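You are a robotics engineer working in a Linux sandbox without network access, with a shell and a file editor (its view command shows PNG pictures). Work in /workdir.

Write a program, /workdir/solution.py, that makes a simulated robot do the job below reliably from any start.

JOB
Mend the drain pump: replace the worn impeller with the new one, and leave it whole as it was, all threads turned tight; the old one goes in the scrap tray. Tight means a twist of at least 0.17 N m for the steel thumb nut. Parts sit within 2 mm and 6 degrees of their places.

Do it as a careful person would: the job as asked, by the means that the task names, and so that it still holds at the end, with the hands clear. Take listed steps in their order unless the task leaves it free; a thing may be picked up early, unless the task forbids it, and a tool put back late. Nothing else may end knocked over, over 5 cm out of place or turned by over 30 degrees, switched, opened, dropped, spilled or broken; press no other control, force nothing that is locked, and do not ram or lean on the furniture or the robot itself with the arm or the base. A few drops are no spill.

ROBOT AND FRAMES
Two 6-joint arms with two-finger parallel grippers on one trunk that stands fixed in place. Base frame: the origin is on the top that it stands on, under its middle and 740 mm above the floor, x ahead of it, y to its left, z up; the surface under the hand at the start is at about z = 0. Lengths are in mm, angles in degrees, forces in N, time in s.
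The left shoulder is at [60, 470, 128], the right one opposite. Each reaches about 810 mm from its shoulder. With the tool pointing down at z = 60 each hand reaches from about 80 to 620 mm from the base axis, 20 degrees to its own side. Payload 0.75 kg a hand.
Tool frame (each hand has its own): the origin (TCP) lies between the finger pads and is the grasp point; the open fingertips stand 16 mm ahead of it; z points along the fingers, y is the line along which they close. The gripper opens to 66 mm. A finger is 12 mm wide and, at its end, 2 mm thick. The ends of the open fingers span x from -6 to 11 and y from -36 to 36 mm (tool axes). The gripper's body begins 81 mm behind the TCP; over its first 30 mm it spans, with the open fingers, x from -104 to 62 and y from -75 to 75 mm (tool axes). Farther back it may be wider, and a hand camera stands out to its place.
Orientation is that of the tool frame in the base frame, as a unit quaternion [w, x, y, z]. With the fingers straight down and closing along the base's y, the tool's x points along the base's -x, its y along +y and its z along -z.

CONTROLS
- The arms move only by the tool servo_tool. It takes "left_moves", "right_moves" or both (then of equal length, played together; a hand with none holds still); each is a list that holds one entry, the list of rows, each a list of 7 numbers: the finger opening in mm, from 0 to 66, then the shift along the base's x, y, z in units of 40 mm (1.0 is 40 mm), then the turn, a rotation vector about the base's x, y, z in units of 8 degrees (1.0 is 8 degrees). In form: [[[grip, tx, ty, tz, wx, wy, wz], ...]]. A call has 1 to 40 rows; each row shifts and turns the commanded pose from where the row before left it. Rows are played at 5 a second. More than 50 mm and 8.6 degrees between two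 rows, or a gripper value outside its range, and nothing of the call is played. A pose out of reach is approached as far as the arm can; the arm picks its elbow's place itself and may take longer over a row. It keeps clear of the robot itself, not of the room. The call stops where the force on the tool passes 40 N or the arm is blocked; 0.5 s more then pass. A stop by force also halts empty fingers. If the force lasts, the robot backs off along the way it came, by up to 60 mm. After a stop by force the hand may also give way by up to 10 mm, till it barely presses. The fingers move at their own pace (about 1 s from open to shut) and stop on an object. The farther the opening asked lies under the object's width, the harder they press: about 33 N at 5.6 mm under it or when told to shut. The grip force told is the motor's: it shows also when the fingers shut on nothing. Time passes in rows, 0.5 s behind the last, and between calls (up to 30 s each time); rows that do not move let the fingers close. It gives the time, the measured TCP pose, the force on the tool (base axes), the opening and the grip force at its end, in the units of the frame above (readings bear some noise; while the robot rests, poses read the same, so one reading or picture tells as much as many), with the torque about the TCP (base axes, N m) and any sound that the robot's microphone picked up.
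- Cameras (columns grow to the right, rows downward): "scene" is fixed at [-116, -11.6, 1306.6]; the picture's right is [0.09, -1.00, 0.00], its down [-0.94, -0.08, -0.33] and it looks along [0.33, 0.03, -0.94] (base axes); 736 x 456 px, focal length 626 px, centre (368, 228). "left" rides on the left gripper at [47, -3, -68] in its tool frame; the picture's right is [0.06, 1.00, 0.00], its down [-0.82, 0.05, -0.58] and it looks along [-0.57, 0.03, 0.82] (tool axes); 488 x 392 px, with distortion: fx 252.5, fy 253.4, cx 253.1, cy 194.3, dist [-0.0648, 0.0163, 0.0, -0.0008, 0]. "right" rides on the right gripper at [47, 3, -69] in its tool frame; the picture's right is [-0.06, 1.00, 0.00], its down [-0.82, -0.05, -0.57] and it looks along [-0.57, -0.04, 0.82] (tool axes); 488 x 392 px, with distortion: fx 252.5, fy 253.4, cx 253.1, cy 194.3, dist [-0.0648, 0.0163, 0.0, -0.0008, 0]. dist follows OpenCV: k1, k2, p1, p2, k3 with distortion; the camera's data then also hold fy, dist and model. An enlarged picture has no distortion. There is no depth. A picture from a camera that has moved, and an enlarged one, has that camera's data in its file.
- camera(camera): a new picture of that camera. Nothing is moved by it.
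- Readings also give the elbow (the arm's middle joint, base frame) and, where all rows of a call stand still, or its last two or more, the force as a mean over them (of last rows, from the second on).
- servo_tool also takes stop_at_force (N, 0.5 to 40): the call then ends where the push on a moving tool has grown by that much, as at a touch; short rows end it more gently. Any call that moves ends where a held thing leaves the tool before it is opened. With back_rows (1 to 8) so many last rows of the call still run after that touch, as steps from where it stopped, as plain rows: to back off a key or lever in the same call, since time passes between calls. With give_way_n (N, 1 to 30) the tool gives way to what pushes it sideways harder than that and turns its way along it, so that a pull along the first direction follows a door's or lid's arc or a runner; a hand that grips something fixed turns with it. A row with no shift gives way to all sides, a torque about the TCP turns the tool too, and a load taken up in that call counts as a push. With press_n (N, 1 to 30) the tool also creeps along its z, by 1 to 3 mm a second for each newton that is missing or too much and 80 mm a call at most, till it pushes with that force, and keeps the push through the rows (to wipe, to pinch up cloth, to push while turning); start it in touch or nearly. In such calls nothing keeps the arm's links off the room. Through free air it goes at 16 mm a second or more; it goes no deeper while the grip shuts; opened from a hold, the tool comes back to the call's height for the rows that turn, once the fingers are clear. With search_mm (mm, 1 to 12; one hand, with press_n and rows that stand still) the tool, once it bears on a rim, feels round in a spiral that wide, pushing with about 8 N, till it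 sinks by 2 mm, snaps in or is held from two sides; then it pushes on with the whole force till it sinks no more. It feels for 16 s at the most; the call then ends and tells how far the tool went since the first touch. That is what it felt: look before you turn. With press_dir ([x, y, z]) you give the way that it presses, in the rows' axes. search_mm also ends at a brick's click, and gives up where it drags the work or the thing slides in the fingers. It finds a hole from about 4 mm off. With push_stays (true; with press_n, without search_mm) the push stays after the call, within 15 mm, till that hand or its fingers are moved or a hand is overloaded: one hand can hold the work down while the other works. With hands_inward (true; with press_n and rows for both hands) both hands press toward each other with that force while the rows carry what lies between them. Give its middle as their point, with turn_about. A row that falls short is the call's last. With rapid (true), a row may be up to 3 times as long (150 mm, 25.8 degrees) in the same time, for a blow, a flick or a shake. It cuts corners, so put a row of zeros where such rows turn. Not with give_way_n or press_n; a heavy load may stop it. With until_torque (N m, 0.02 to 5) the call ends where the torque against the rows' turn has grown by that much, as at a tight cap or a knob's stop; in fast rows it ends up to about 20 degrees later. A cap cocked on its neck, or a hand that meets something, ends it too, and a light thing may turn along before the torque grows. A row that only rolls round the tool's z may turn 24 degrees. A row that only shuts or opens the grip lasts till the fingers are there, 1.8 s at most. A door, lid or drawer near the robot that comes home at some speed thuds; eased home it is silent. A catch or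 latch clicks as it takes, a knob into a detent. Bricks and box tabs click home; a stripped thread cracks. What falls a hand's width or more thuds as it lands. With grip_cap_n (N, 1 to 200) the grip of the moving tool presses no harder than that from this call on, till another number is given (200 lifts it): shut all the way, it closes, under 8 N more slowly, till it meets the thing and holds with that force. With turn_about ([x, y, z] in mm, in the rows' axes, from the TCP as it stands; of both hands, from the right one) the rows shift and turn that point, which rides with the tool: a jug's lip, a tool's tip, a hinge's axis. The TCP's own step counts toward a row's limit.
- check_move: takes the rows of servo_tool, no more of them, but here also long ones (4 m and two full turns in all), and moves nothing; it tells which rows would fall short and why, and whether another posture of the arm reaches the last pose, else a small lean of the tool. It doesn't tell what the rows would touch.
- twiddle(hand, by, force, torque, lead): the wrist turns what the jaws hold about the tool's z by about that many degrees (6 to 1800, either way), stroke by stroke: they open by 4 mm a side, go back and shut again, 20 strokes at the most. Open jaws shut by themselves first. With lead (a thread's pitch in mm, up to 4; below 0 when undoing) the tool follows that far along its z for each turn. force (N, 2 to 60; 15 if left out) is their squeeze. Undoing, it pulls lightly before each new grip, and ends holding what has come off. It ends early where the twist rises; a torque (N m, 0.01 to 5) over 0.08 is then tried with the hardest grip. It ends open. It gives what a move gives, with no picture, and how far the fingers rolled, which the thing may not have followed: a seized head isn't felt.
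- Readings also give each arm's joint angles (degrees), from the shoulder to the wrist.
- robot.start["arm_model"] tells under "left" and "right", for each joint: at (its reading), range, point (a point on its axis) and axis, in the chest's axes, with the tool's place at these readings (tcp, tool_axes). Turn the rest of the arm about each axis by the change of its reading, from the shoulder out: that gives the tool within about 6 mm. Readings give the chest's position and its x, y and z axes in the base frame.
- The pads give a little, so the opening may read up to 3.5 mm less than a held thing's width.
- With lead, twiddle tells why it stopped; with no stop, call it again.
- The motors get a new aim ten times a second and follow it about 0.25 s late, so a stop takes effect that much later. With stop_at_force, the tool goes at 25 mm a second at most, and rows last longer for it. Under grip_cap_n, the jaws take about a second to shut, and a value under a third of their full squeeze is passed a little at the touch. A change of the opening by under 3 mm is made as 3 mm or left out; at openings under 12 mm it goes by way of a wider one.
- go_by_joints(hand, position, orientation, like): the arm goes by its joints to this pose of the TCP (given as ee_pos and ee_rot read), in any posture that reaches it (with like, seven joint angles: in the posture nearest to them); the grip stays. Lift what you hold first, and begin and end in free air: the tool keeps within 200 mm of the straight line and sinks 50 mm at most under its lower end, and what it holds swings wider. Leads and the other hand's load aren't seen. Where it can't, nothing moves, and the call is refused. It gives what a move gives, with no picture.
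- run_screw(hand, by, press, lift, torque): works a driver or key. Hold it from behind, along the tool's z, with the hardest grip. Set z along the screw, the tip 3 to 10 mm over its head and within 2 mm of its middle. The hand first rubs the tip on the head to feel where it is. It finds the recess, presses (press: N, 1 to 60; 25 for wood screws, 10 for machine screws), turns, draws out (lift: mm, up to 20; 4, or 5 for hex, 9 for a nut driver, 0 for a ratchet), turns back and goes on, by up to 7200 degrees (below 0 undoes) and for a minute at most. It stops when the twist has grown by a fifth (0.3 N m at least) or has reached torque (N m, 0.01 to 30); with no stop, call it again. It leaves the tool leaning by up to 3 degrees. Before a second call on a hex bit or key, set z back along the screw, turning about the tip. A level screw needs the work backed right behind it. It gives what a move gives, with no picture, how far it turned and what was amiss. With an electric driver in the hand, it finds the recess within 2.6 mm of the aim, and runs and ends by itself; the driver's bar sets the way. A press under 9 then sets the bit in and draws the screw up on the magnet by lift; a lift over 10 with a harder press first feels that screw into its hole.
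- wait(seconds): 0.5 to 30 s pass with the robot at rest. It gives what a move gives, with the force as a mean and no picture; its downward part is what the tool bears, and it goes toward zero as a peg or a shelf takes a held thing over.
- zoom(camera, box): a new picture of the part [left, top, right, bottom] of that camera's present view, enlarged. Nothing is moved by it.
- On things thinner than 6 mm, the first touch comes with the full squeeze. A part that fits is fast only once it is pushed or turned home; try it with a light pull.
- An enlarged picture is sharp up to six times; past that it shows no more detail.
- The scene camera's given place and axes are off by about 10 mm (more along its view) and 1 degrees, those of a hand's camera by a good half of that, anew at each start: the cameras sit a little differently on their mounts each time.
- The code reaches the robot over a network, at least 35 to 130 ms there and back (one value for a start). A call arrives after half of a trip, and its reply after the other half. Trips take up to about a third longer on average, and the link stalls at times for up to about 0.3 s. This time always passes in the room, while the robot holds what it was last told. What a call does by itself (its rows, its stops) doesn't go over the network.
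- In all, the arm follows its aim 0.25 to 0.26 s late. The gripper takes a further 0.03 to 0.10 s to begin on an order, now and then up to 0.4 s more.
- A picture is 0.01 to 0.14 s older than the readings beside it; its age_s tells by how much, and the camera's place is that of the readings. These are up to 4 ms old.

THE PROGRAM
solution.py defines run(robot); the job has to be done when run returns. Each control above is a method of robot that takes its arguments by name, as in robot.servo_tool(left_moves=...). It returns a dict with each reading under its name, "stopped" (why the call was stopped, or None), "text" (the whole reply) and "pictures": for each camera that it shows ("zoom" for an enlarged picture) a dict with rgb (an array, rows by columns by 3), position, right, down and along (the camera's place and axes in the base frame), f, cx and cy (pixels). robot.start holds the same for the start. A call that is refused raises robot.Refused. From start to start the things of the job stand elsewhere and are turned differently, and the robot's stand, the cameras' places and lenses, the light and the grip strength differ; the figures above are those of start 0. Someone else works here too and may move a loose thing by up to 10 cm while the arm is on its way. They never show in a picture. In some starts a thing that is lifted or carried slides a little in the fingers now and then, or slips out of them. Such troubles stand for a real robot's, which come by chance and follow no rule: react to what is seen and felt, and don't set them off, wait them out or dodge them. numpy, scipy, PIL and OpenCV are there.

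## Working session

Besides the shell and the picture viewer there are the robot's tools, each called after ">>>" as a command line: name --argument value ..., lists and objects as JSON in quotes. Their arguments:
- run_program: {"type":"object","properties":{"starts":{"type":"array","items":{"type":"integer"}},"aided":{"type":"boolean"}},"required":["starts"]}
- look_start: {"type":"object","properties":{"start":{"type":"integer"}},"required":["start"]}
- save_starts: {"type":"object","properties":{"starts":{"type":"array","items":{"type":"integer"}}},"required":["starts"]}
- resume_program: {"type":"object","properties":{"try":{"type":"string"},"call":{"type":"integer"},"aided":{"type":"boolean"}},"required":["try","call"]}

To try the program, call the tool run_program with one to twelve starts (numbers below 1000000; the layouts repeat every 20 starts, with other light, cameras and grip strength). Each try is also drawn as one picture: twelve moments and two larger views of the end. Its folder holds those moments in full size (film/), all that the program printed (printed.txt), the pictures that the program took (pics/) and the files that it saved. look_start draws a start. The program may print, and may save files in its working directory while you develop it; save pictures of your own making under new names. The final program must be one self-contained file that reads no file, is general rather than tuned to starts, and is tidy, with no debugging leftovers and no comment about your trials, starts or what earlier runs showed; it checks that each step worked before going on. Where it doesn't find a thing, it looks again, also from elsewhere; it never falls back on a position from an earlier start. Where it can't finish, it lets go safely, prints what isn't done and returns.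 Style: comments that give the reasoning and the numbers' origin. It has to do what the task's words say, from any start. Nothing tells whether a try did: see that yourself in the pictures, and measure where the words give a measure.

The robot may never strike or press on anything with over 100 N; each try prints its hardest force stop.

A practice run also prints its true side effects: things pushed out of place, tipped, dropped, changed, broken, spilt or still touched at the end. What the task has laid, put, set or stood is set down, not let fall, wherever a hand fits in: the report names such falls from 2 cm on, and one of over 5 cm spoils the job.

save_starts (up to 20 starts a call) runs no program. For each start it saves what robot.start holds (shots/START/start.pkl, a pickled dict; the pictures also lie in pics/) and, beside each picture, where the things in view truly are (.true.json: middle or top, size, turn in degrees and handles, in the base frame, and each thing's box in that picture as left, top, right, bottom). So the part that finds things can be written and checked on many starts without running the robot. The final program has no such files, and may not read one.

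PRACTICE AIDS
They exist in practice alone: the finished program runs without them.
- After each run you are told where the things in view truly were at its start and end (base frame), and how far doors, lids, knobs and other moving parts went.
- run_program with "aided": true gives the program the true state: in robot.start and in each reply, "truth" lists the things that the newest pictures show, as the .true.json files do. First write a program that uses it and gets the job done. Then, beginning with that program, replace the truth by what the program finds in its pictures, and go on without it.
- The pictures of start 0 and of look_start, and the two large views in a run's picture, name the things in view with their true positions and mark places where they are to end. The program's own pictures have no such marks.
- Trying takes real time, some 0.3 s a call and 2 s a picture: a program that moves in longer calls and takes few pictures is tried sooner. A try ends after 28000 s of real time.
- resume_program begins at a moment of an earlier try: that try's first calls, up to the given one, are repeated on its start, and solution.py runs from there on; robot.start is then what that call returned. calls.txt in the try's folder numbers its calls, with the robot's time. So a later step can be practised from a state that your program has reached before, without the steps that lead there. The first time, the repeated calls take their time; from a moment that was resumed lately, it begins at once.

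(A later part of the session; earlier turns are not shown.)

```bash
cd /workdir && cat src/d_hand.py
```

```text
# ---------------------------------------------------------------- one arm

PINCH = np.array([0, 0, 11.0])  # the point of the tool that parts are held at, 5 mm above the fingertips
# Points of the gripper's body and camera, as given for the robot.
BODY = np.array([(x, y, z) for x in (-104, -62, -20, 21, 62) for y in (-75, -37, 0, 37, 75) for z in (-81, -111)]
                + [(x, y, -55) for x in (35, 70) for y in (-20, 20)])


class Trouble(Exception):
    """A step did not work; the text says what is wrong."""


def within_hand(points, gap, margin=6):
    """Which of these points of the tool's frame lie in or near the body, the camera or the fingers, which
    widen toward the body as their tips' outline does."""
    x, y, z = np.transpose(points)
    back = 16 - z
    depths = ([83 - np.abs(x + 21), 75 - np.abs(y), -81 - z], [52 - np.abs(x - 30), 40 - np.abs(y), -50 - z],
              [x + 2.3 + 0.34 * back, 8.2 + 0.18 * back - x, gap / 2 + 1.6 + 0.48 * back - np.abs(y), back + 3 - margin])
    return np.any([np.min(depth, 0) > -margin for depth in depths], 0)


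def tool(point, yaw, lean=0, at=(0, 0, 0)):
    """A tool pose: fingers down, turned by yaw, then leaning about the line along which they close.

    The tool's point `at` lies at `point`. At yaw 0 the hand's camera is on the robot's side; a positive
    lean points the fingers away from it.
    """
    return pose(rot_z(yaw) @ rot([0, -lean, 0]) @ DOWN, point) @ shift(*-np.array(at, float))


class Hand:
    def __init__(self, robot, name, state):
        self.robot, self.name, self.state = robot, name, state
        arm = robot.start["arm_model"][name]
        joints = np.array(arm["point"])
        self.shoulder = joints[1] + robot.start["chest position"]
        self.upper, self.fore = norm(joints[3] - joints[1]), norm(joints[5] - joints[3])
        self.length = norm(arm["tcp"] - joints[5])
        self.side = np.sign(self.shoulder[1])
        self.grip, self.station = 66, None
        self.droop = 8  # how far under its command the tool comes to rest
        self.aim, self.aim_known = pose(DOWN, self.read[:3, 3]), False  # the command, from which the rows count
        self.offsets = np.zeros(6)  # true joint angles less those read
        first = View(robot.start["pictures"][name])
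        self.given_mount = inv(self.read) @ first.given
        self.mount = self.finger_mount = self.given_mount  # the camera in the tool's frame
        self.lens = first.f, first.centre + 0.5, first.size
        self.pads = np.zeros((2, 3))  # how far each finger sits from where it should
        self.part, self.held = None, None  # what the fingers hold, and its pose in the tool's frame

    # -------- readings and the arm's geometry

    def value(self, key):
        return self.state[f"{self.name}_{key}"]

    @property
    def gap(self):
        return self.value("finger_gap")

    @property
    def force(self):
        return np.array(self.value("ft_force"))

    @property
    def twist(self):
        """The torque (N m) that works against a clockwise turn of the tool."""
        return -float(self.value("ft_torque") @ self.read[:3, 2])

    @property
    def read(self):
        w, x, y, z = self.value("ee_rot")
        return pose(Rotation.from_quat([x, y, z, w]).as_matrix(), self.value("ee_pos"))

    @property
    def pose(self):
        return self.corrected(self.read, self.offsets)

    def posture(self, T):
        """Wrist, elbow, the elbow's axis and the wrist's pitch axis of the elbow-up arm with its tool at T."""
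        wrist = apply(T, [0, 0, -self.length])
        span = wrist - self.shoulder
        across = unit(np.cross(UP, span))
        cos = (self.upper ** 2 + span @ span - self.fore ** 2) / (2 * self.upper * norm(span))
        elbow = self.shoulder + rot(-across * np.degrees(np.arccos(min(cos, 1)))) @ unit(span) * self.upper
        return wrist, elbow, across, unit(np.cross(wrist - elbow, T[:3, 2]))

    def corrected(self, T, offsets):
        """Where the tool at T gets to when each of the six joints turns by its offset."""
        wrist, elbow, across, pitch_axis = self.posture(T)
        joints = ((self.shoulder, UP), (self.shoulder, across), (elbow, across),
                  (wrist, unit(wrist - elbow)), (wrist, pitch_axis), (wrist, T[:3, 2]))
        for (point, axis), angle in reversed(list(zip(joints, offsets))):
            T = turn_at(rot(axis * angle), point) @ T
        return T

    def reading_for(self, T):
        aim = T
        for _ in range(3):
            aim = aim @ inv(self.corrected(aim, self.offsets)) @ T
        return aim

    def distance(self, points):
        return norm((points - self.shoulder)[..., :2], axis=-1)

    def azimuth(self, point):
        return bearing(point - self.shoulder)

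    def roll(self, T):
        """The last joint's angle: 0 with the camera toward the shoulder."""
        pitch_axis = self.posture(T)[3]
        return np.degrees(np.arctan2(-T[:3, 0] @ pitch_axis, T[:3, 1] @ pitch_axis))

    def spare_reach(self, T):
        """How many mm the arm could stretch further at T; below 0 where a joint would be near its end."""
        wrist, elbow, _, _ = self.posture(T)
        limits = (118 - norm(swing(unit(wrist - elbow), T[:3, 2])), self.distance(T[:3, 3]) - 190)
        return self.upper + self.fore - norm(wrist - self.shoulder) if min(limits) > 0 else min(limits)

    def leaning(self, T, lean, about=PINCH):
        """T, leaning outward in the arm's plane about a point of the tool."""
        centre = apply(T, about)
        return turn_at(rot(-lean * np.cross(UP, heading(self.azimuth(centre)))), centre) @ T

    def lean_needed(self, T, spare=12, about=PINCH):
        return next((lean for lean in range(60) if self.spare_reach(self.leaning(T, lean, about)) >= spare), 60)

    def within_reach(self, T, spare=12, about=PINCH):
        return self.leaning(T, self.lean_needed(T, spare, about), about)

    def roll_range(self, T):
        """How far the wrist may roll either way at T: to 10 degrees from its ends, unless the gripper's body
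        would come within 65 mm of the axis of the robot's pole."""
        def limit(sense):
            for roll in range(0, 165, 5):
                body = apply(T @ pose(rot_z(self.roll(T) - sense * (roll + 5))), BODY)
                if roll >= 45 and norm(body[:, :2], axis=1).min() < 65:
                    return sense * roll
            return sense * 165
        return limit(-1), limit(1)

    def watching(self, point, distance, roll=0):
        """A pose from which the camera sees a point that far below the tool just ahead of the fingertips."""
        at = (-0.3 * distance, 0, distance)
        return self.within_reach(tool(point, self.azimuth(point) + roll, at=at), about=at)

    # -------- motion

    def call(self, control, **options):
        reply = getattr(self.robot, control)(**options)
        self.state.update(reply)
        return reply

    def play(self, aims, grip=None, **options):
        """Sets the grip, then leads the commanded pose through these poses; returns why it stopped, if it did."""
        if grip is not None:
            self.grip, aims = grip, [self.aim, *aims]
        rows, last = [], self.aim
        for T in aims:
            rows.append([float(self.grip), *((T[:3, 3] - last[:3, 3]) / 40).tolist(),
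                         *(rotvec(T[:3, :3] @ last[:3, :3].T) / 8).tolist()])
            last = T
        for k in range(0, len(rows), 40):
            stopped = self.call("servo_tool", **{f"{self.name}_moves": [rows[k:k + 40]]}, **options)["stopped"] or ""
            if stopped:
                break
        self.aim = last
        if stopped:  # the robot has chosen a new command, somewhere near the reading
            self.aim, self.aim_known = self.read, False
        if self.part and ("left the tool" in stopped or self.gap < self.part.width - 5):
            raise Trouble(f"the {self.part.name} has left the fingers")
        return stopped

    def sync(self):
        """Makes the robot's command equal to aim again; go_by_joints is the one control that takes a pose."""
        if not self.aim_known:
            x, y, z, w = Rotation.from_matrix(self.aim[:3, :3]).as_quat().tolist()
            self.call("go_by_joints", hand=self.name, position=self.aim[:3, 3].tolist(), orientation=[w, x, y, z],
                      like=self.value("joint angles"))
            self.aim_known = True

    def path(self, a, b, step):
        """Poses on the straight line from a to b, with the wrist rolling the way that its range allows."""
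        leans = [swing(-UP, T[:3, 2]) for T in (a, b)]
        yaws = [self.azimuth(T[:3, 3]) + wrap(bearing(-(rot(-lean) @ T[:3, 0])) - self.azimuth(T[:3, 3]))
                for T, lean in zip((a, b), leans)]
        n = int(max(norm(b[:3, 3] - a[:3, 3]) / step, (abs(yaws[1] - yaws[0]) + norm(leans[1] - leans[0])) / 8)) + 1
        return [pose(rot(leans[0] + s * (leans[1] - leans[0])) @ rot_z(yaws[0] + s * (yaws[1] - yaws[0])) @ DOWN,
                     a[:3, 3] + s * (b[:3, 3] - a[:3, 3])) for s in np.arange(1, n + 1) / n]

    def move(self, *targets, step=25, **options):
        """Moves the tool through these true poses."""
        self.station = None
        stops = [self.aim] + [shift(z=self.droop) @ self.reading_for(T) for T in targets]
        return self.play([T for a, b in zip(stops, stops[1:]) for T in self.path(a, b, step)], **options)

    def travel(self, target, level, **options):
        """Goes up, across with the pinch at least at this level, and down to target."""
        ends = [self.corrected(shift(z=-self.droop) @ self.aim, self.offsets), target]
        tops = [self.within_reach(shift(z=max(0, level - apply(T, PINCH)[2])) @ T, spare=8) for T in ends]
        if self.move(*tops, target, step=35, **options) and norm(self.error(target)[0]) > 25:
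            raise Trouble(f"the {self.name} arm's way is blocked")
        if self.aim_known:
            self.droop = np.clip((self.aim - self.read)[2, 3], 0, 15)
        self.sync()

    def overlook(self, inward):
        """Holds the camera 400 mm over the table, turned so many degrees from ahead toward the middle."""
        yaw = -self.side * inward
        if self.station != inward:
            self.travel(tool(self.shoulder + 250 * heading(yaw) + 220 * UP, yaw, 15), 200)
            self.station = inward

    def park(self):
        self.overlook(15)

    def nudge(self, offset, turn=(0, 0, 0), about=PINCH, rows=1, **options):
        """Shifts and turns the commanded pose (in the base's axes, about a point of the tool)."""
        centre = apply(self.aim, about)
        return self.play([shift(*(s * np.array(offset, float))) @ turn_at(rot(s * np.array(turn, float)), centre)
                          @ self.aim for s in np.arange(1, rows + 1) / rows], **options)

    def rise(self, height):
        """Goes straight up; at the edge of its reach the tool leans as it goes."""
        top = shift(z=height) @ self.aim
        self.play(self.path(self.aim, self.within_reach(top, spare=min(2, self.spare_reach(self.aim))), 7))

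    def spin(self, angle, rise=0, about=PINCH, **options):
        """Rolls the tool (clockwise from above if positive); such rows allow 24 degrees and 0.4 mm."""
        n = int(max(abs(angle) / 23.9, np.hypot(rise, np.radians(angle) * about[0]) / 0.39)) + 1
        return self.play([self.aim @ shift(z=-rise * s) @ turn_at(rot_z(angle * s), about)
                          for s in np.arange(1, n + 1) / n], **options)

    def spin_to(self, roll, **options):
        return self.spin(self.roll(self.aim) - roll, **options)

    def wiggle(self, offset, angle, circle=0):
        """Shifts the command while the held part turns to and fro about its own axis and, with circle, feels
        round on a spiral that wide. Sliding one way takes away most of the friction across it."""
        n = 4 * max(int(np.ceil(angle / 8)), 4 if circle else 1)
        return self.play([shift(*(s * offset + circle * np.sin(np.pi * s) * heading(720 * s))) @ self.aim
                          @ turn_at(rot(self.held[:3, 2] * angle * (1 - 4 * abs((s + 0.25) % 1 - 0.5))), self.held[:3, 3])
                          for s in np.arange(1, n + 1) / n])

    def error(self, target, point=PINCH):
        """The shift of a point of the tool and the turn that would bring the tool to target."""
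        now = self.pose
        return apply(target, point) - apply(now, point), rotvec(target[:3, :3] @ now[:3, :3].T)

    def trim(self, target, point=PINCH, within=(1.5, 2.5, 1.5), tries=6):
        """Brings a point of the tool to its place at target, within so many mm sideways and in height and
        so many degrees.

        Friction holds each joint until the command has moved some mm on and then lets it jump, so only
        what is out of bounds is corrected, and by 0.6 of its size.
        """
        for _ in range(tries):
            offset, turn = self.error(target, point)
            out = np.array([norm(offset[:2]), abs(offset[2]), norm(turn)]) > within
            if not out.any():
                break
            self.nudge(0.6 * offset * out[[0, 0, 1]], 0.6 * turn * out[2], point)
        if _: note("trim", _, *self.error(target, point))  # DBG

    def set_grip(self, opening, **options):
        self.play([self.aim], opening, **options)
        return self.gap

    # -------- the hand's camera

    def camera_pose(self):
        return self.pose @ self.mount

    def finger_outline(self, finger, gap):
        sign = (1, -1)[finger]
        return (FINGERTIP + [0, gap / 2, 0]) * [1, sign, 1] + self.pads[finger]

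    def look(self, points=None, margin=12):
        """A picture enlarged to hold these points of the base frame, or the whole view."""
        if points is None:
            picture = self.robot.camera(camera=self.name)["pictures"][self.name]
        else:
            f, centre, size = self.lens
            seen = apply(inv(self.camera_pose()), points)
            box = zoom_box(centre + f * seen[:, :2] / np.maximum(seen[:, 2:], 10), size, margin)
            picture = self.robot.zoom(camera=self.name, box=box)["pictures"]["zoom"]
        view = View(picture)
        T = view.given @ inv(self.given_mount)  # a newer reading: the arm creeps on for a while after a move
        self.state[f"{self.name}_ee_pos"] = T[:3, 3]
        self.state[f"{self.name}_ee_rot"] = np.roll(Rotation.from_matrix(T[:3, :3]).as_quat(), 1)
        view.read, view.gap, view.pose = self.read, self.gap, self.camera_pose()
        for finger in (0, 1):
            corners = view.pixel(apply(inv(self.mount), self.finger_outline(finger, self.gap)))
            ends = [corners[tip] + 3000 * unit(corners[end] - corners[tip]) for tip, end in ((1, 0), (3, 4))]
            polygon = np.round(np.vstack([ends[0], corners[1:4], ends[1]])).astype(np.int32)
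            cv2.fillPoly(view.blocked, [polygon], 1)
            cv2.polylines(view.blocked, [polygon], True, 1, int(2.4 * view.f / 90) + 3)  # 1.2 mm all round
        return view

    def see_fingers(self):
        """Finds the camera's true place on the hand from the fingertips at two openings."""
        views = []
        for opening in (30, 58):
            self.set_grip(opening)
            views.append(self.look(apply(self.pose, [[x, y, 8] for x in (-25, 25) for y in (-44, 44)])))
        spots = [(i, s) for i, n in enumerate((12, 1, 8, 12)) for s in (np.arange(n) + 1) / (n + 1)]

        def outline(view, finger, offset):
            corners = self.finger_outline(finger, view.gap) - self.pads[finger]
            points = np.array([corners[i] + s * (corners[i + 1] - corners[i]) for i, s in spots])
            pixels = view.pixel(apply(inv(self.given_mount), points + np.asarray(offset)[..., None, :]))
            corners = view.pixel(apply(inv(self.given_mount), corners))
            along = unit(np.diff(corners, axis=0))[[i for i, _ in spots]]
            return pixels, along[:, ::-1] * [-1, 1] * (1, -1)[finger]  # the normals point outward

        # The mount is some 6 mm off, and more along the view: three times that is searched for the place
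        # where the outlines are dark inside and light outside.
        grid = np.mgrid[-18:18.1:1.2, -18:18.1:1.2, -28:28.1:4].reshape(3, -1).T @ self.given_mount[:3, :3].T
        score = 0
        for view in views:
            grey = cv2.GaussianBlur(np.log(view.rgb.max(2).astype(np.float32) + 8), (0, 0), 1.5)
            for finger in (0, 1):
                pixels, normals = outline(view, finger, grid)
                contrast = view.sample(pixels + 5 * normals, grey) - view.sample(pixels - 5 * normals, grey)
                score = score + np.clip(contrast, -0.4, 0.4).mean(1)
        x = np.r_[grid[np.argmax(score)], np.zeros(6)]
        for reach in (9, 5, 3):
            found = []
            for view in views:
                for finger in (0, 1):
                    pixels, normals = outline(view, finger, x[:3] + x[3:].reshape(2, 3)[finger])
                    offsets, strength = view.edges_across(pixels, normals, reach, 1)
                    found.append((view, finger, pixels + offsets * normals, strength[:, 0] > 6))

            def misses(x):
                # Fingers sit about 0.6 mm off each and have a little play, worth 2 px.
                parts = [x[3:] / 0.6]
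                for view, finger, edge, valid in found:
                    pixels, normals = outline(view, finger, x[:3] + x[3:].reshape(2, 3)[finger])
                    parts.append(((pixels - edge) * normals).sum(1)[valid] / 2)
                return np.concatenate(parts)
            result = least_squares(misses, x, loss="soft_l1")
            x = result.x
        self.finger_mount = shift(*-x[:3]) @ self.given_mount
        self.mount, self.pads = self.finger_mount, x[3:].reshape(2, 3)
        note("fingers", (np.abs(result.fun[6:]) < 1).sum() / (4 * len(spots)), -x[:3], x[3:], view=views[0])  # DBG
        return (np.abs(result.fun[6:]) < 1).sum() > 0.7 * 4 * len(spots)

    def calibrate(self, sightings, pump):
        """Fits the joints' offsets, the camera's mount and the pump's place to sightings of the pump.

        A sighting is a pose as read and the pump's pose in the camera's frame. The spreads allowed are
        those given for the robot: the wrist's joints err by degrees, the big joints by half a degree.
        """
        tip = np.array([0, 0, 16.0])

        def unpack(x):
            mount = shift(*x[6:9]) @ turn_at(rot(x[9:12]), tip) @ self.finger_mount
            return x[:6], mount, pose(rot_z(bearing(pump[:3, 0]) + x[14]), (*(pump[:2, 3] + x[12:14]), 0))

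        def misses(x):
            offsets, mount, place = unpack(x)
            parts = [x / [0.5, 0.5, 0.5, 3, 3, 3, 0.6, 0.5, 0.8, 0.5, 0.5, 0.5, 200, 200, 50]]
            for read, seen in sightings:
                T = self.corrected(read, offsets) @ mount @ seen
                blur = max(1, norm(seen[:3, 3]) / 300) ** 2  # a far sighting tells less
                parts.append((apply(T, 100 * UP) - apply(place, 100 * UP)) / (0.6 * blur))
                parts.append(rotvec(T[:3, :3] @ place[:3, :3].T) / [0.2, 0.2, 0.4] / blur)
            return np.concatenate(parts)
        result = least_squares(misses, np.zeros(15))
        self.offsets, self.mount, place = unpack(result.x)
        return place, float(np.sqrt(np.mean(result.fun[15:] ** 2)))
```

```bash
cd /workdir && cat src/e_job.py
```

```text
# ---------------------------------------------------------------- the parts, and seeing them

PITCH, THREAD = 1, 6  # a nut comes free 6 mm above its seat, after six turns
TIGHT = 0.28  # the 0.17 N m that are asked, and a margin for a reading that is good to 0.05
FOUND = 0.58  # a right fit finds 0.6 to 0.95 of a model's edges, a wrong one about 0.4


class Part:
    """A loose part. seat: where its foot sits in the pump's frame, with so much play. entry: how far above
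    that it first meets the pump. pinch, width, squeeze: at what height, across how many mm and how hard it
    is held. wiggle, push: by how many degrees and N it is helped into its seat."""

    def __init__(self, name, solids, seat, play, entry, pinch, width, squeeze, radius, wiggle, push):
        self.name, self.solids, self.seat, self.play, self.entry = name, solids, np.array(seat, float), play, entry
        self.pinch, self.width, self.squeeze, self.radius = pinch, width, squeeze, radius
        self.wiggle, self.push = wiggle, push
        self.rest = THREAD if solids is NUT else 0  # how far above its seat it stands when it is put on
        self.round = solids is not COVER
        self.ears = 0 if self.round else 41  # how far they stand out beyond the radius
        self.fitted, self.offset = True, np.zeros(3)  # on the pump, and how far from its seat
        self.pose = None  # where it stands while it is off the pump
        self.hand, self.spot = None, None  # the hand that takes it off and fits it, and its place meanwhile
        self.misses = 0  # how often the fingers have missed it

    @property
    def rise(self):
        return self.offset[2]

    @property
    def seated(self):
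        """Home, or for a nut at least on its thread and not on top of its stud."""
        return self.fitted and self.rise <= 1.6 * self.rest

    def box(self, T, margin=0):
        r = self.radius + self.ears + margin
        return apply(T, [(x, y, z) for x in (-r, r) for y in (-r, r) for z in (0, self.pinch + 12)])

    def footing(self, T):
        """The middles of circles of the part's radius that cover it at T."""
        return apply(T, [(x, 0, 0) for x in (-self.ears, 0, self.ears)])


class Bench:
    """What is known of the things on the table, and the looking that keeps it true."""

    def __init__(self, robot):
        state = dict(robot.start)
        self.left, self.right = self.hands = [Hand(robot, name, state) for name in ("left", "right")]
        self.nuts = [Part("thumb nut", NUT, (x, 0, 95.3), 0.4, 16.1, 11, 23, 33, 12, 7, 5) for x in (-STUD, STUD)]
        self.cover = Part("cover", COVER, (0, 0, 89.2), 0.6, 22.2, 35, 29, 33, 31, 1.2, 5)
        self.strainer = Part("strainer", STRAINER, (0, 0, 82.1), 0.6, 4.1, 19, 39, 14, 30, 7, 5)  # thin plastic
        self.worn, self.new = (Part(name, IMPELLER, (0, 0, 68.2), 0.1, 15.5, 20.5, 15, 33, 24, 40, 11)
                               for name in ("worn impeller", "new impeller"))
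        self.new.fitted = False
        self.parts = [*self.nuts, self.cover, self.strainer, self.worn, self.new]
        self.pump = self.table = self.tray = None

    def home(self, part, above=0):
        return self.pump @ shift(*(part.seat + above * UP))

    def place(self, part):
        hand = self.holder(part)
        return hand.pose @ hand.held if hand else self.home(part) @ shift(*part.offset) if part.fitted else part.pose

    def pump_solids(self, without=None):
        return MOTOR + [solid.moved(part.seat + part.offset) for part in self.parts
                        if part.fitted and part is not without for solid in part.solids]

    def lying_about(self, without):
        return [part for part in self.parts if part is not without and not part.fitted and part.pose is not None]

    def other(self, hand):
        return self.right if hand is self.left else self.left

    def hand_for(self, point):
        return min(self.hands, key=lambda hand: hand.distance(point))

    def holder(self, part):
        return next((hand for hand in self.hands if hand.part is part), None)

    def carried(self, hand):
        return [(hand.part.solids, self.place(hand.part))] if hand.part else []

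    def level(self, hand):
        """The pinch's height at which the fingers, or what they hold, pass 25 mm over the pump."""
        return (137 if self.cover.fitted else 112) + 25 + (hand.part.pinch if hand.part else 5)

    def go(self, hand, target, **options):
        """Brings one hand to a pose, with the other out of its way."""
        self.other(hand).park()
        hand.travel(target, self.level(hand), **options)

    # -------- from high up

    def find_pump(self, hand, inward):
        """Looks for the pump round its last place and at whatever is as yellow as its coils. Returns the
        picture and the pose, or None. The leaflet's drawings of it fit by up to 0.55, so 0.7 is asked."""
        def guesses():
            if self.pump is not None:
                yield self.pump[:3, 3] + 30 * UP, 110, [self.pump @ pose(rot_z(yaw)) for yaw in range(-30, 31, 6)]
            whole = hand.look()
            for pixel, _ in blobs(colour_masks(whole.rgb)["yellow"], 5)[:4]:
                coils, eye = whole.on_plane(pixel, COILS[2]), whole.pose[:3, 3]
                if min(norm(coils - other.shoulder) for other in self.hands) < 680:
                    # Until it is calibrated, the camera's aim is up to 7 degrees off, and so the distance by 12 %.
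                    yield coils, 15, [pose(rot_z(yaw), eye + k * (coils - eye)) @ shift(*-COILS)
                                      for k in (0.88, 1, 1.12) for yaw in range(0, 360, 6)]
        self.other(hand).park()
        hand.overlook(inward if self.pump is None else inward - 55 - hand.side * hand.azimuth(self.pump[:3, 3]))
        solids = self.pump_solids()
        for middle, radius, poses in guesses():
            r = radius / 2 + 85
            view = hand.look(middle + [(x, y, z) for x in (-r, r) for y in (-r, r) for z in (-30, 70)], 4)
            T, score = best(fit(view, solids, T, (14, 10, 8, 6, 4, 3, 2), (), (40, 8), 60 * UP)
                            for T in search(view, solids, poses, radius, step=3, count=5))
            if T is not None: note("found", score, middle, T[:3, 3], bearing(T[:3, 0]), tilt(T), view=view, items=[(solids, T)])  # DBG
            if score >= 0.7:
                return view, T
        return None

    def calibrate(self, hand, view, T):
        """Learns the hand's errors from this and four closer sightings of the pump. Returns the pump's pose,
        or None if they disagree."""
        solids, sightings = self.pump_solids(), [(view.read, inv(view.pose) @ T)]
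        pump, misfit = hand.calibrate(sightings, T)
        further = max(0, 0.7 * (hand.distance(pump[:3, 3]) - 540))  # a leaning hand keeps off
        for distance, roll in ((140, 0), (100, -70), (100, 70), (90, 0)):
            hand.travel(hand.watching(apply(pump, 100 * UP), distance + further, roll), 0)
            view = hand.look(apply(pump, PUMP_BOX), 25)
            turned = [pump @ pose(rot_z(yaw)) for yaw in (-8, -4, 0, 4, 8)]
            T, score = best(fit(view, solids, T, (12, 8, 6, 4, 3, 2), (), (20, 8), 90 * UP)
                            for T in [pump] + search(view, solids, turned, 40, step=2, count=2))
            note("cal", score, apply(T, 100 * UP) - apply(pump, 100 * UP), rotvec(T[:3, :3] @ pump[:3, :3].T), view=view, items=[(solids, T)])  # DBG
            if score < FOUND:
                return None
            sightings.append((view.read, inv(view.pose) @ T))
            pump, misfit = hand.calibrate(sightings, pump)
        note("calibrated", misfit, hand.offsets, (hand.mount - hand.given_mount)[:3, 3], pump[:3, 3], bearing(pump[:3, 0]))  # DBG
        return pump if misfit < 1.5 else None

    def calibrate_hands(self):
        for hand in self.hands:
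            for inward in (15, 35, 55):  # another background helps where the fingers show badly
                hand.overlook(inward)
                if hand.see_fingers():
                    break
            else:
                raise Trouble(f"the {hand.name} camera does not show its fingers")
            hand.park()
        pumps = {}
        for inward in (55, 55, 35, 75):  # the coils may face away from the first hand
            for hand in self.hands:
                found = hand not in pumps and self.find_pump(hand, inward)
                pump = self.calibrate(hand, *found) if found else None
                if pump is not None:
                    self.pump = pumps[hand] = pump
        if len(pumps) < 2:
            raise Trouble("the pump is not to be seen")

        # One hand's sightings can't tell the error of its first joint, but the two hands have to agree.
        def turned(angles):
            return [turn_at(rot_z(a), hand.shoulder) @ pumps[hand] for a, hand in zip(angles, pumps)]

        def misses(angles):
            apart = inv(turned(angles)[0]) @ turned(angles)[1]
            return np.r_[angles / 0.7, apart[:2, 3] / 2, bearing(apart[:3, 0]) / 0.7]
        angles = least_squares(misses, np.zeros(2)).x
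        note("tie", angles, misses(angles))  # DBG
        if norm(misses(angles)) < 6:  # else the pump was moved between the two
            self.pump = turned(angles)[1]
            for hand, angle in zip(pumps, angles):
                hand.offsets[0] += angle

    def find_pump_again(self, part):
        """Finds the pump after a mishap with this part, which may or may not be on it."""
        for hand, _ in itertools.product(sorted(self.hands, key=lambda hand: hand.distance(self.pump[:3, 3])), range(2)):
            found = self.find_pump(hand, 55)
            if found:
                self.pump = upright(found[1])
                self.pump[2, 3] = 0
                return
            part.fitted = not part.fitted and self.seat_free(part)
        raise Trouble("the pump is not to be seen")

    def survey(self):
        """Maps the table anew and finds the scrap tray."""
        views, pump = [], (self.pump_solids(), self.pump)
        for hand in sorted(self.hands, key=lambda hand: hand.station == 15):
            self.other(hand).park()
            for inward in (65, 15):
                hand.overlook(inward)
                views.append(hand.look())
        self.table = Table(views, pump)
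        self.tray = best(find_tray(view, (320, -250), 250, [pump]) for view in views)[0]

    # -------- from close by

    def see_pump(self, hand, without=None):
        """Refreshes the pump's pose as this hand sees it from where it is. A part whose height is in doubt
        is left out of the fit."""
        view, solids, others = hand.look(apply(self.pump, PUMP_BOX)), self.pump_solids(without), self.carried(hand)
        if without:
            others.append((without.solids, self.place(without)))

        def refine(T):
            return fit(view, solids, T, (10, 6, 4, 3, 2), others, (8, 8, 2, 0.5, 0.5, 5), 90 * UP)
        T, score = refine(self.pump)
        if score < 0.75:
            turned = [self.pump @ pose(rot_z(yaw)) for yaw in range(-12, 13, 3)]
            T, score = best([(T, score), *map(refine, search(view, solids, turned, 30, others))])
        note("pump", score, apply(T, 100 * UP) - apply(self.pump, 100 * UP), rotvec(T[:3, :3] @ self.pump[:3, :3].T), view=view, items=[(solids, T), *others])  # DBG
        if score < FOUND:
            raise Trouble("the pump is not where it was")
        self.pump = T
        return view

    def see_fitted(self, hand, part):
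        """Measures how a part stands on the pump; False if it isn't there. One picture tells little of
        distance, so the part is taken to be on its axis, and one that is then found home (no point of its
        rim over 2.3 mm high, of which 0.7 are the picture's error) to be at its seat's height."""
        view = self.see_pump(hand, part)

        def refine(z, sideways, upward):
            T, score = fit(view, part.solids, self.home(part, z), (4, 3, 2), [(self.pump_solids(part), self.pump)],
                           (sideways, sideways, upward, 2 * part.play, 2 * part.play, 1))
            return inv(self.home(part)) @ T, score
        T, score = best(refine(z, part.play, 3) for z in np.arange(0, part.entry + 2, 2.5))
        note("fitted", part.name, score, T[:3, 3], tilt(T), view=view, items=[(part.solids, self.home(part) @ T), (self.pump_solids(part), self.pump)])  # DBG
        if score < 0.65:
            return False
        if part.rest or T[2, 3] + part.radius * np.sin(np.radians(tilt(T))) > 2.3:
            part.offset = max(0, T[2, 3]) * UP
        else:
            part.offset = refine(0, 2 * part.play, 0.05)[0][:3, 3] * [1, 1, 0]
            note("aside", part.offset)  # DBG
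        return True

    def see_held(self, hand):
        """Refreshes the held part's pose in the fingers, where it may have slid or tipped."""
        part = hand.part
        view = hand.look(part.box(self.place(part), 5))
        view.pose = hand.mount  # so the fit is in the tool's frame, where the pads centre the part in y

        def refine(x=0, z=0, tip=0):
            return fit(view, part.solids, shift(x, 0, z) @ turn_at(rot([0, tip, 0]), PINCH) @ hand.held,
                       (24, 14, 8, 5, 3, 2), slack=(4, 1, 4, 1.5, 5, 5), pivot=part.pinch * UP)
        held, score = refine()
        if score < 0.68:
            held, score = best(itertools.starmap(refine, itertools.product((-4, 0, 4), (0, 5), (-15, 0, 15))))
        note("held", score, apply(held, part.pinch * UP), swing(-UP, held[:3, 2]), view=view, items=[(part.solids, held)])  # DBG
        if score >= FOUND:
            hand.held = held

    def see_loose(self, hand, part, radius):
        """Looks for a part that stands within radius of where it was; False if it isn't there."""
        view = hand.look(part.box(part.pose, radius))
        poses = [part.pose]
        if not part.round:
            poses = [T @ pose(rot_z(yaw)) for T in search(view, part.solids[:3], poses, radius)
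                     for yaw in range(-90, 90, 3)]
        fits = [fit(view, part.solids, T, (8, 5, 3, 2), slack=(5, 5, 2, 1, 1, 5))
                for T in search(view, part.solids, poses, radius if part.round else 2)]
        T, score = best(found for found in fits if self.has_its_colour(view, part, found[0]))
        if fits: note("loose", part.name, score, best(fits)[1], best(fits)[0][:3, 3], best(fits)[0][:3, 3] - part.pose[:3, 3], view=view, items=[(part.solids, best(fits)[0])])  # DBG
        if score >= FOUND:
            part.pose = upright(T)
        return score >= FOUND

    def has_its_colour(self, view, part, T):
        """The impellers differ in colour alone: blue is 0.6 of red on the worn one and about 1 on the new."""
        if part.solids is not IMPELLER:
            return True
        red, _, blue = view.rgb.astype(float).transpose(2, 0, 1)
        on_disc = apply(T, [14 * heading(angle) + 3 * UP for angle in range(0, 360, 10)])
        brown, pale = (view.covers(mask, on_disc).sum() for mask in (blue < 0.74 * red, blue > 0.74 * red))
        return (brown > pale) == (part is self.worn)

    def see(self, hand, part, radius):
        if part.fitted:
            self.see_pump(hand)
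        elif not self.see_loose(hand, part, radius):
            raise Trouble(f"the {part.name} is not where it was")

    def seat_free(self, part):
        return not any(other.fitted and (other.seat == part.seat).all() for other in self.parts if other is not part)

    def on_pump(self, part):
        """Looks whether a part that has got away is in or over its seat."""
        part.fitted = self.seat_free(part)
        if part.fitted:
            self.go(part.hand, part.hand.watching(apply(self.home(part), part.pinch * UP), 75))
            part.fitted = self.see_fitted(part.hand, part)
        return part.fitted

    def find_loose(self, part, near):
        """Takes a close look at the small things in the table's map, the nearest to this point first, and at
        the places round the point in case the map has missed the part."""
        seen = [other.pose[:3, 3] for other in self.lying_about(part)]
        ring = [near * [1, 1, 0] + r * heading(angle) for r in (40, 100) for angle in range(0, 360, 4800 // r)]
        places = [(norm(point - near), point) for point in self.table.things] + [(150, point) for point in ring]
        for _, middle in sorted(places, key=lambda place: place[0]):
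            hand = self.hand_for(middle)
            if (200 < hand.distance(middle) < 680 and all(norm(middle - point) > 25 for point in seen)
                    and not self.table.near_leaflet(middle, 4)):
                seen.append(middle)
                part.pose = shift(*middle[:2], self.table.floor(middle))
                self.go(hand, hand.within_reach(tool(middle + 185 * UP, hand.azimuth(middle), at=PINCH), about=185 * UP))
                if self.see_loose(hand, part, 55):
                    return
        part.pose = shift(*near)
        raise Trouble(f"the {part.name} is not to be found standing on the table")
```

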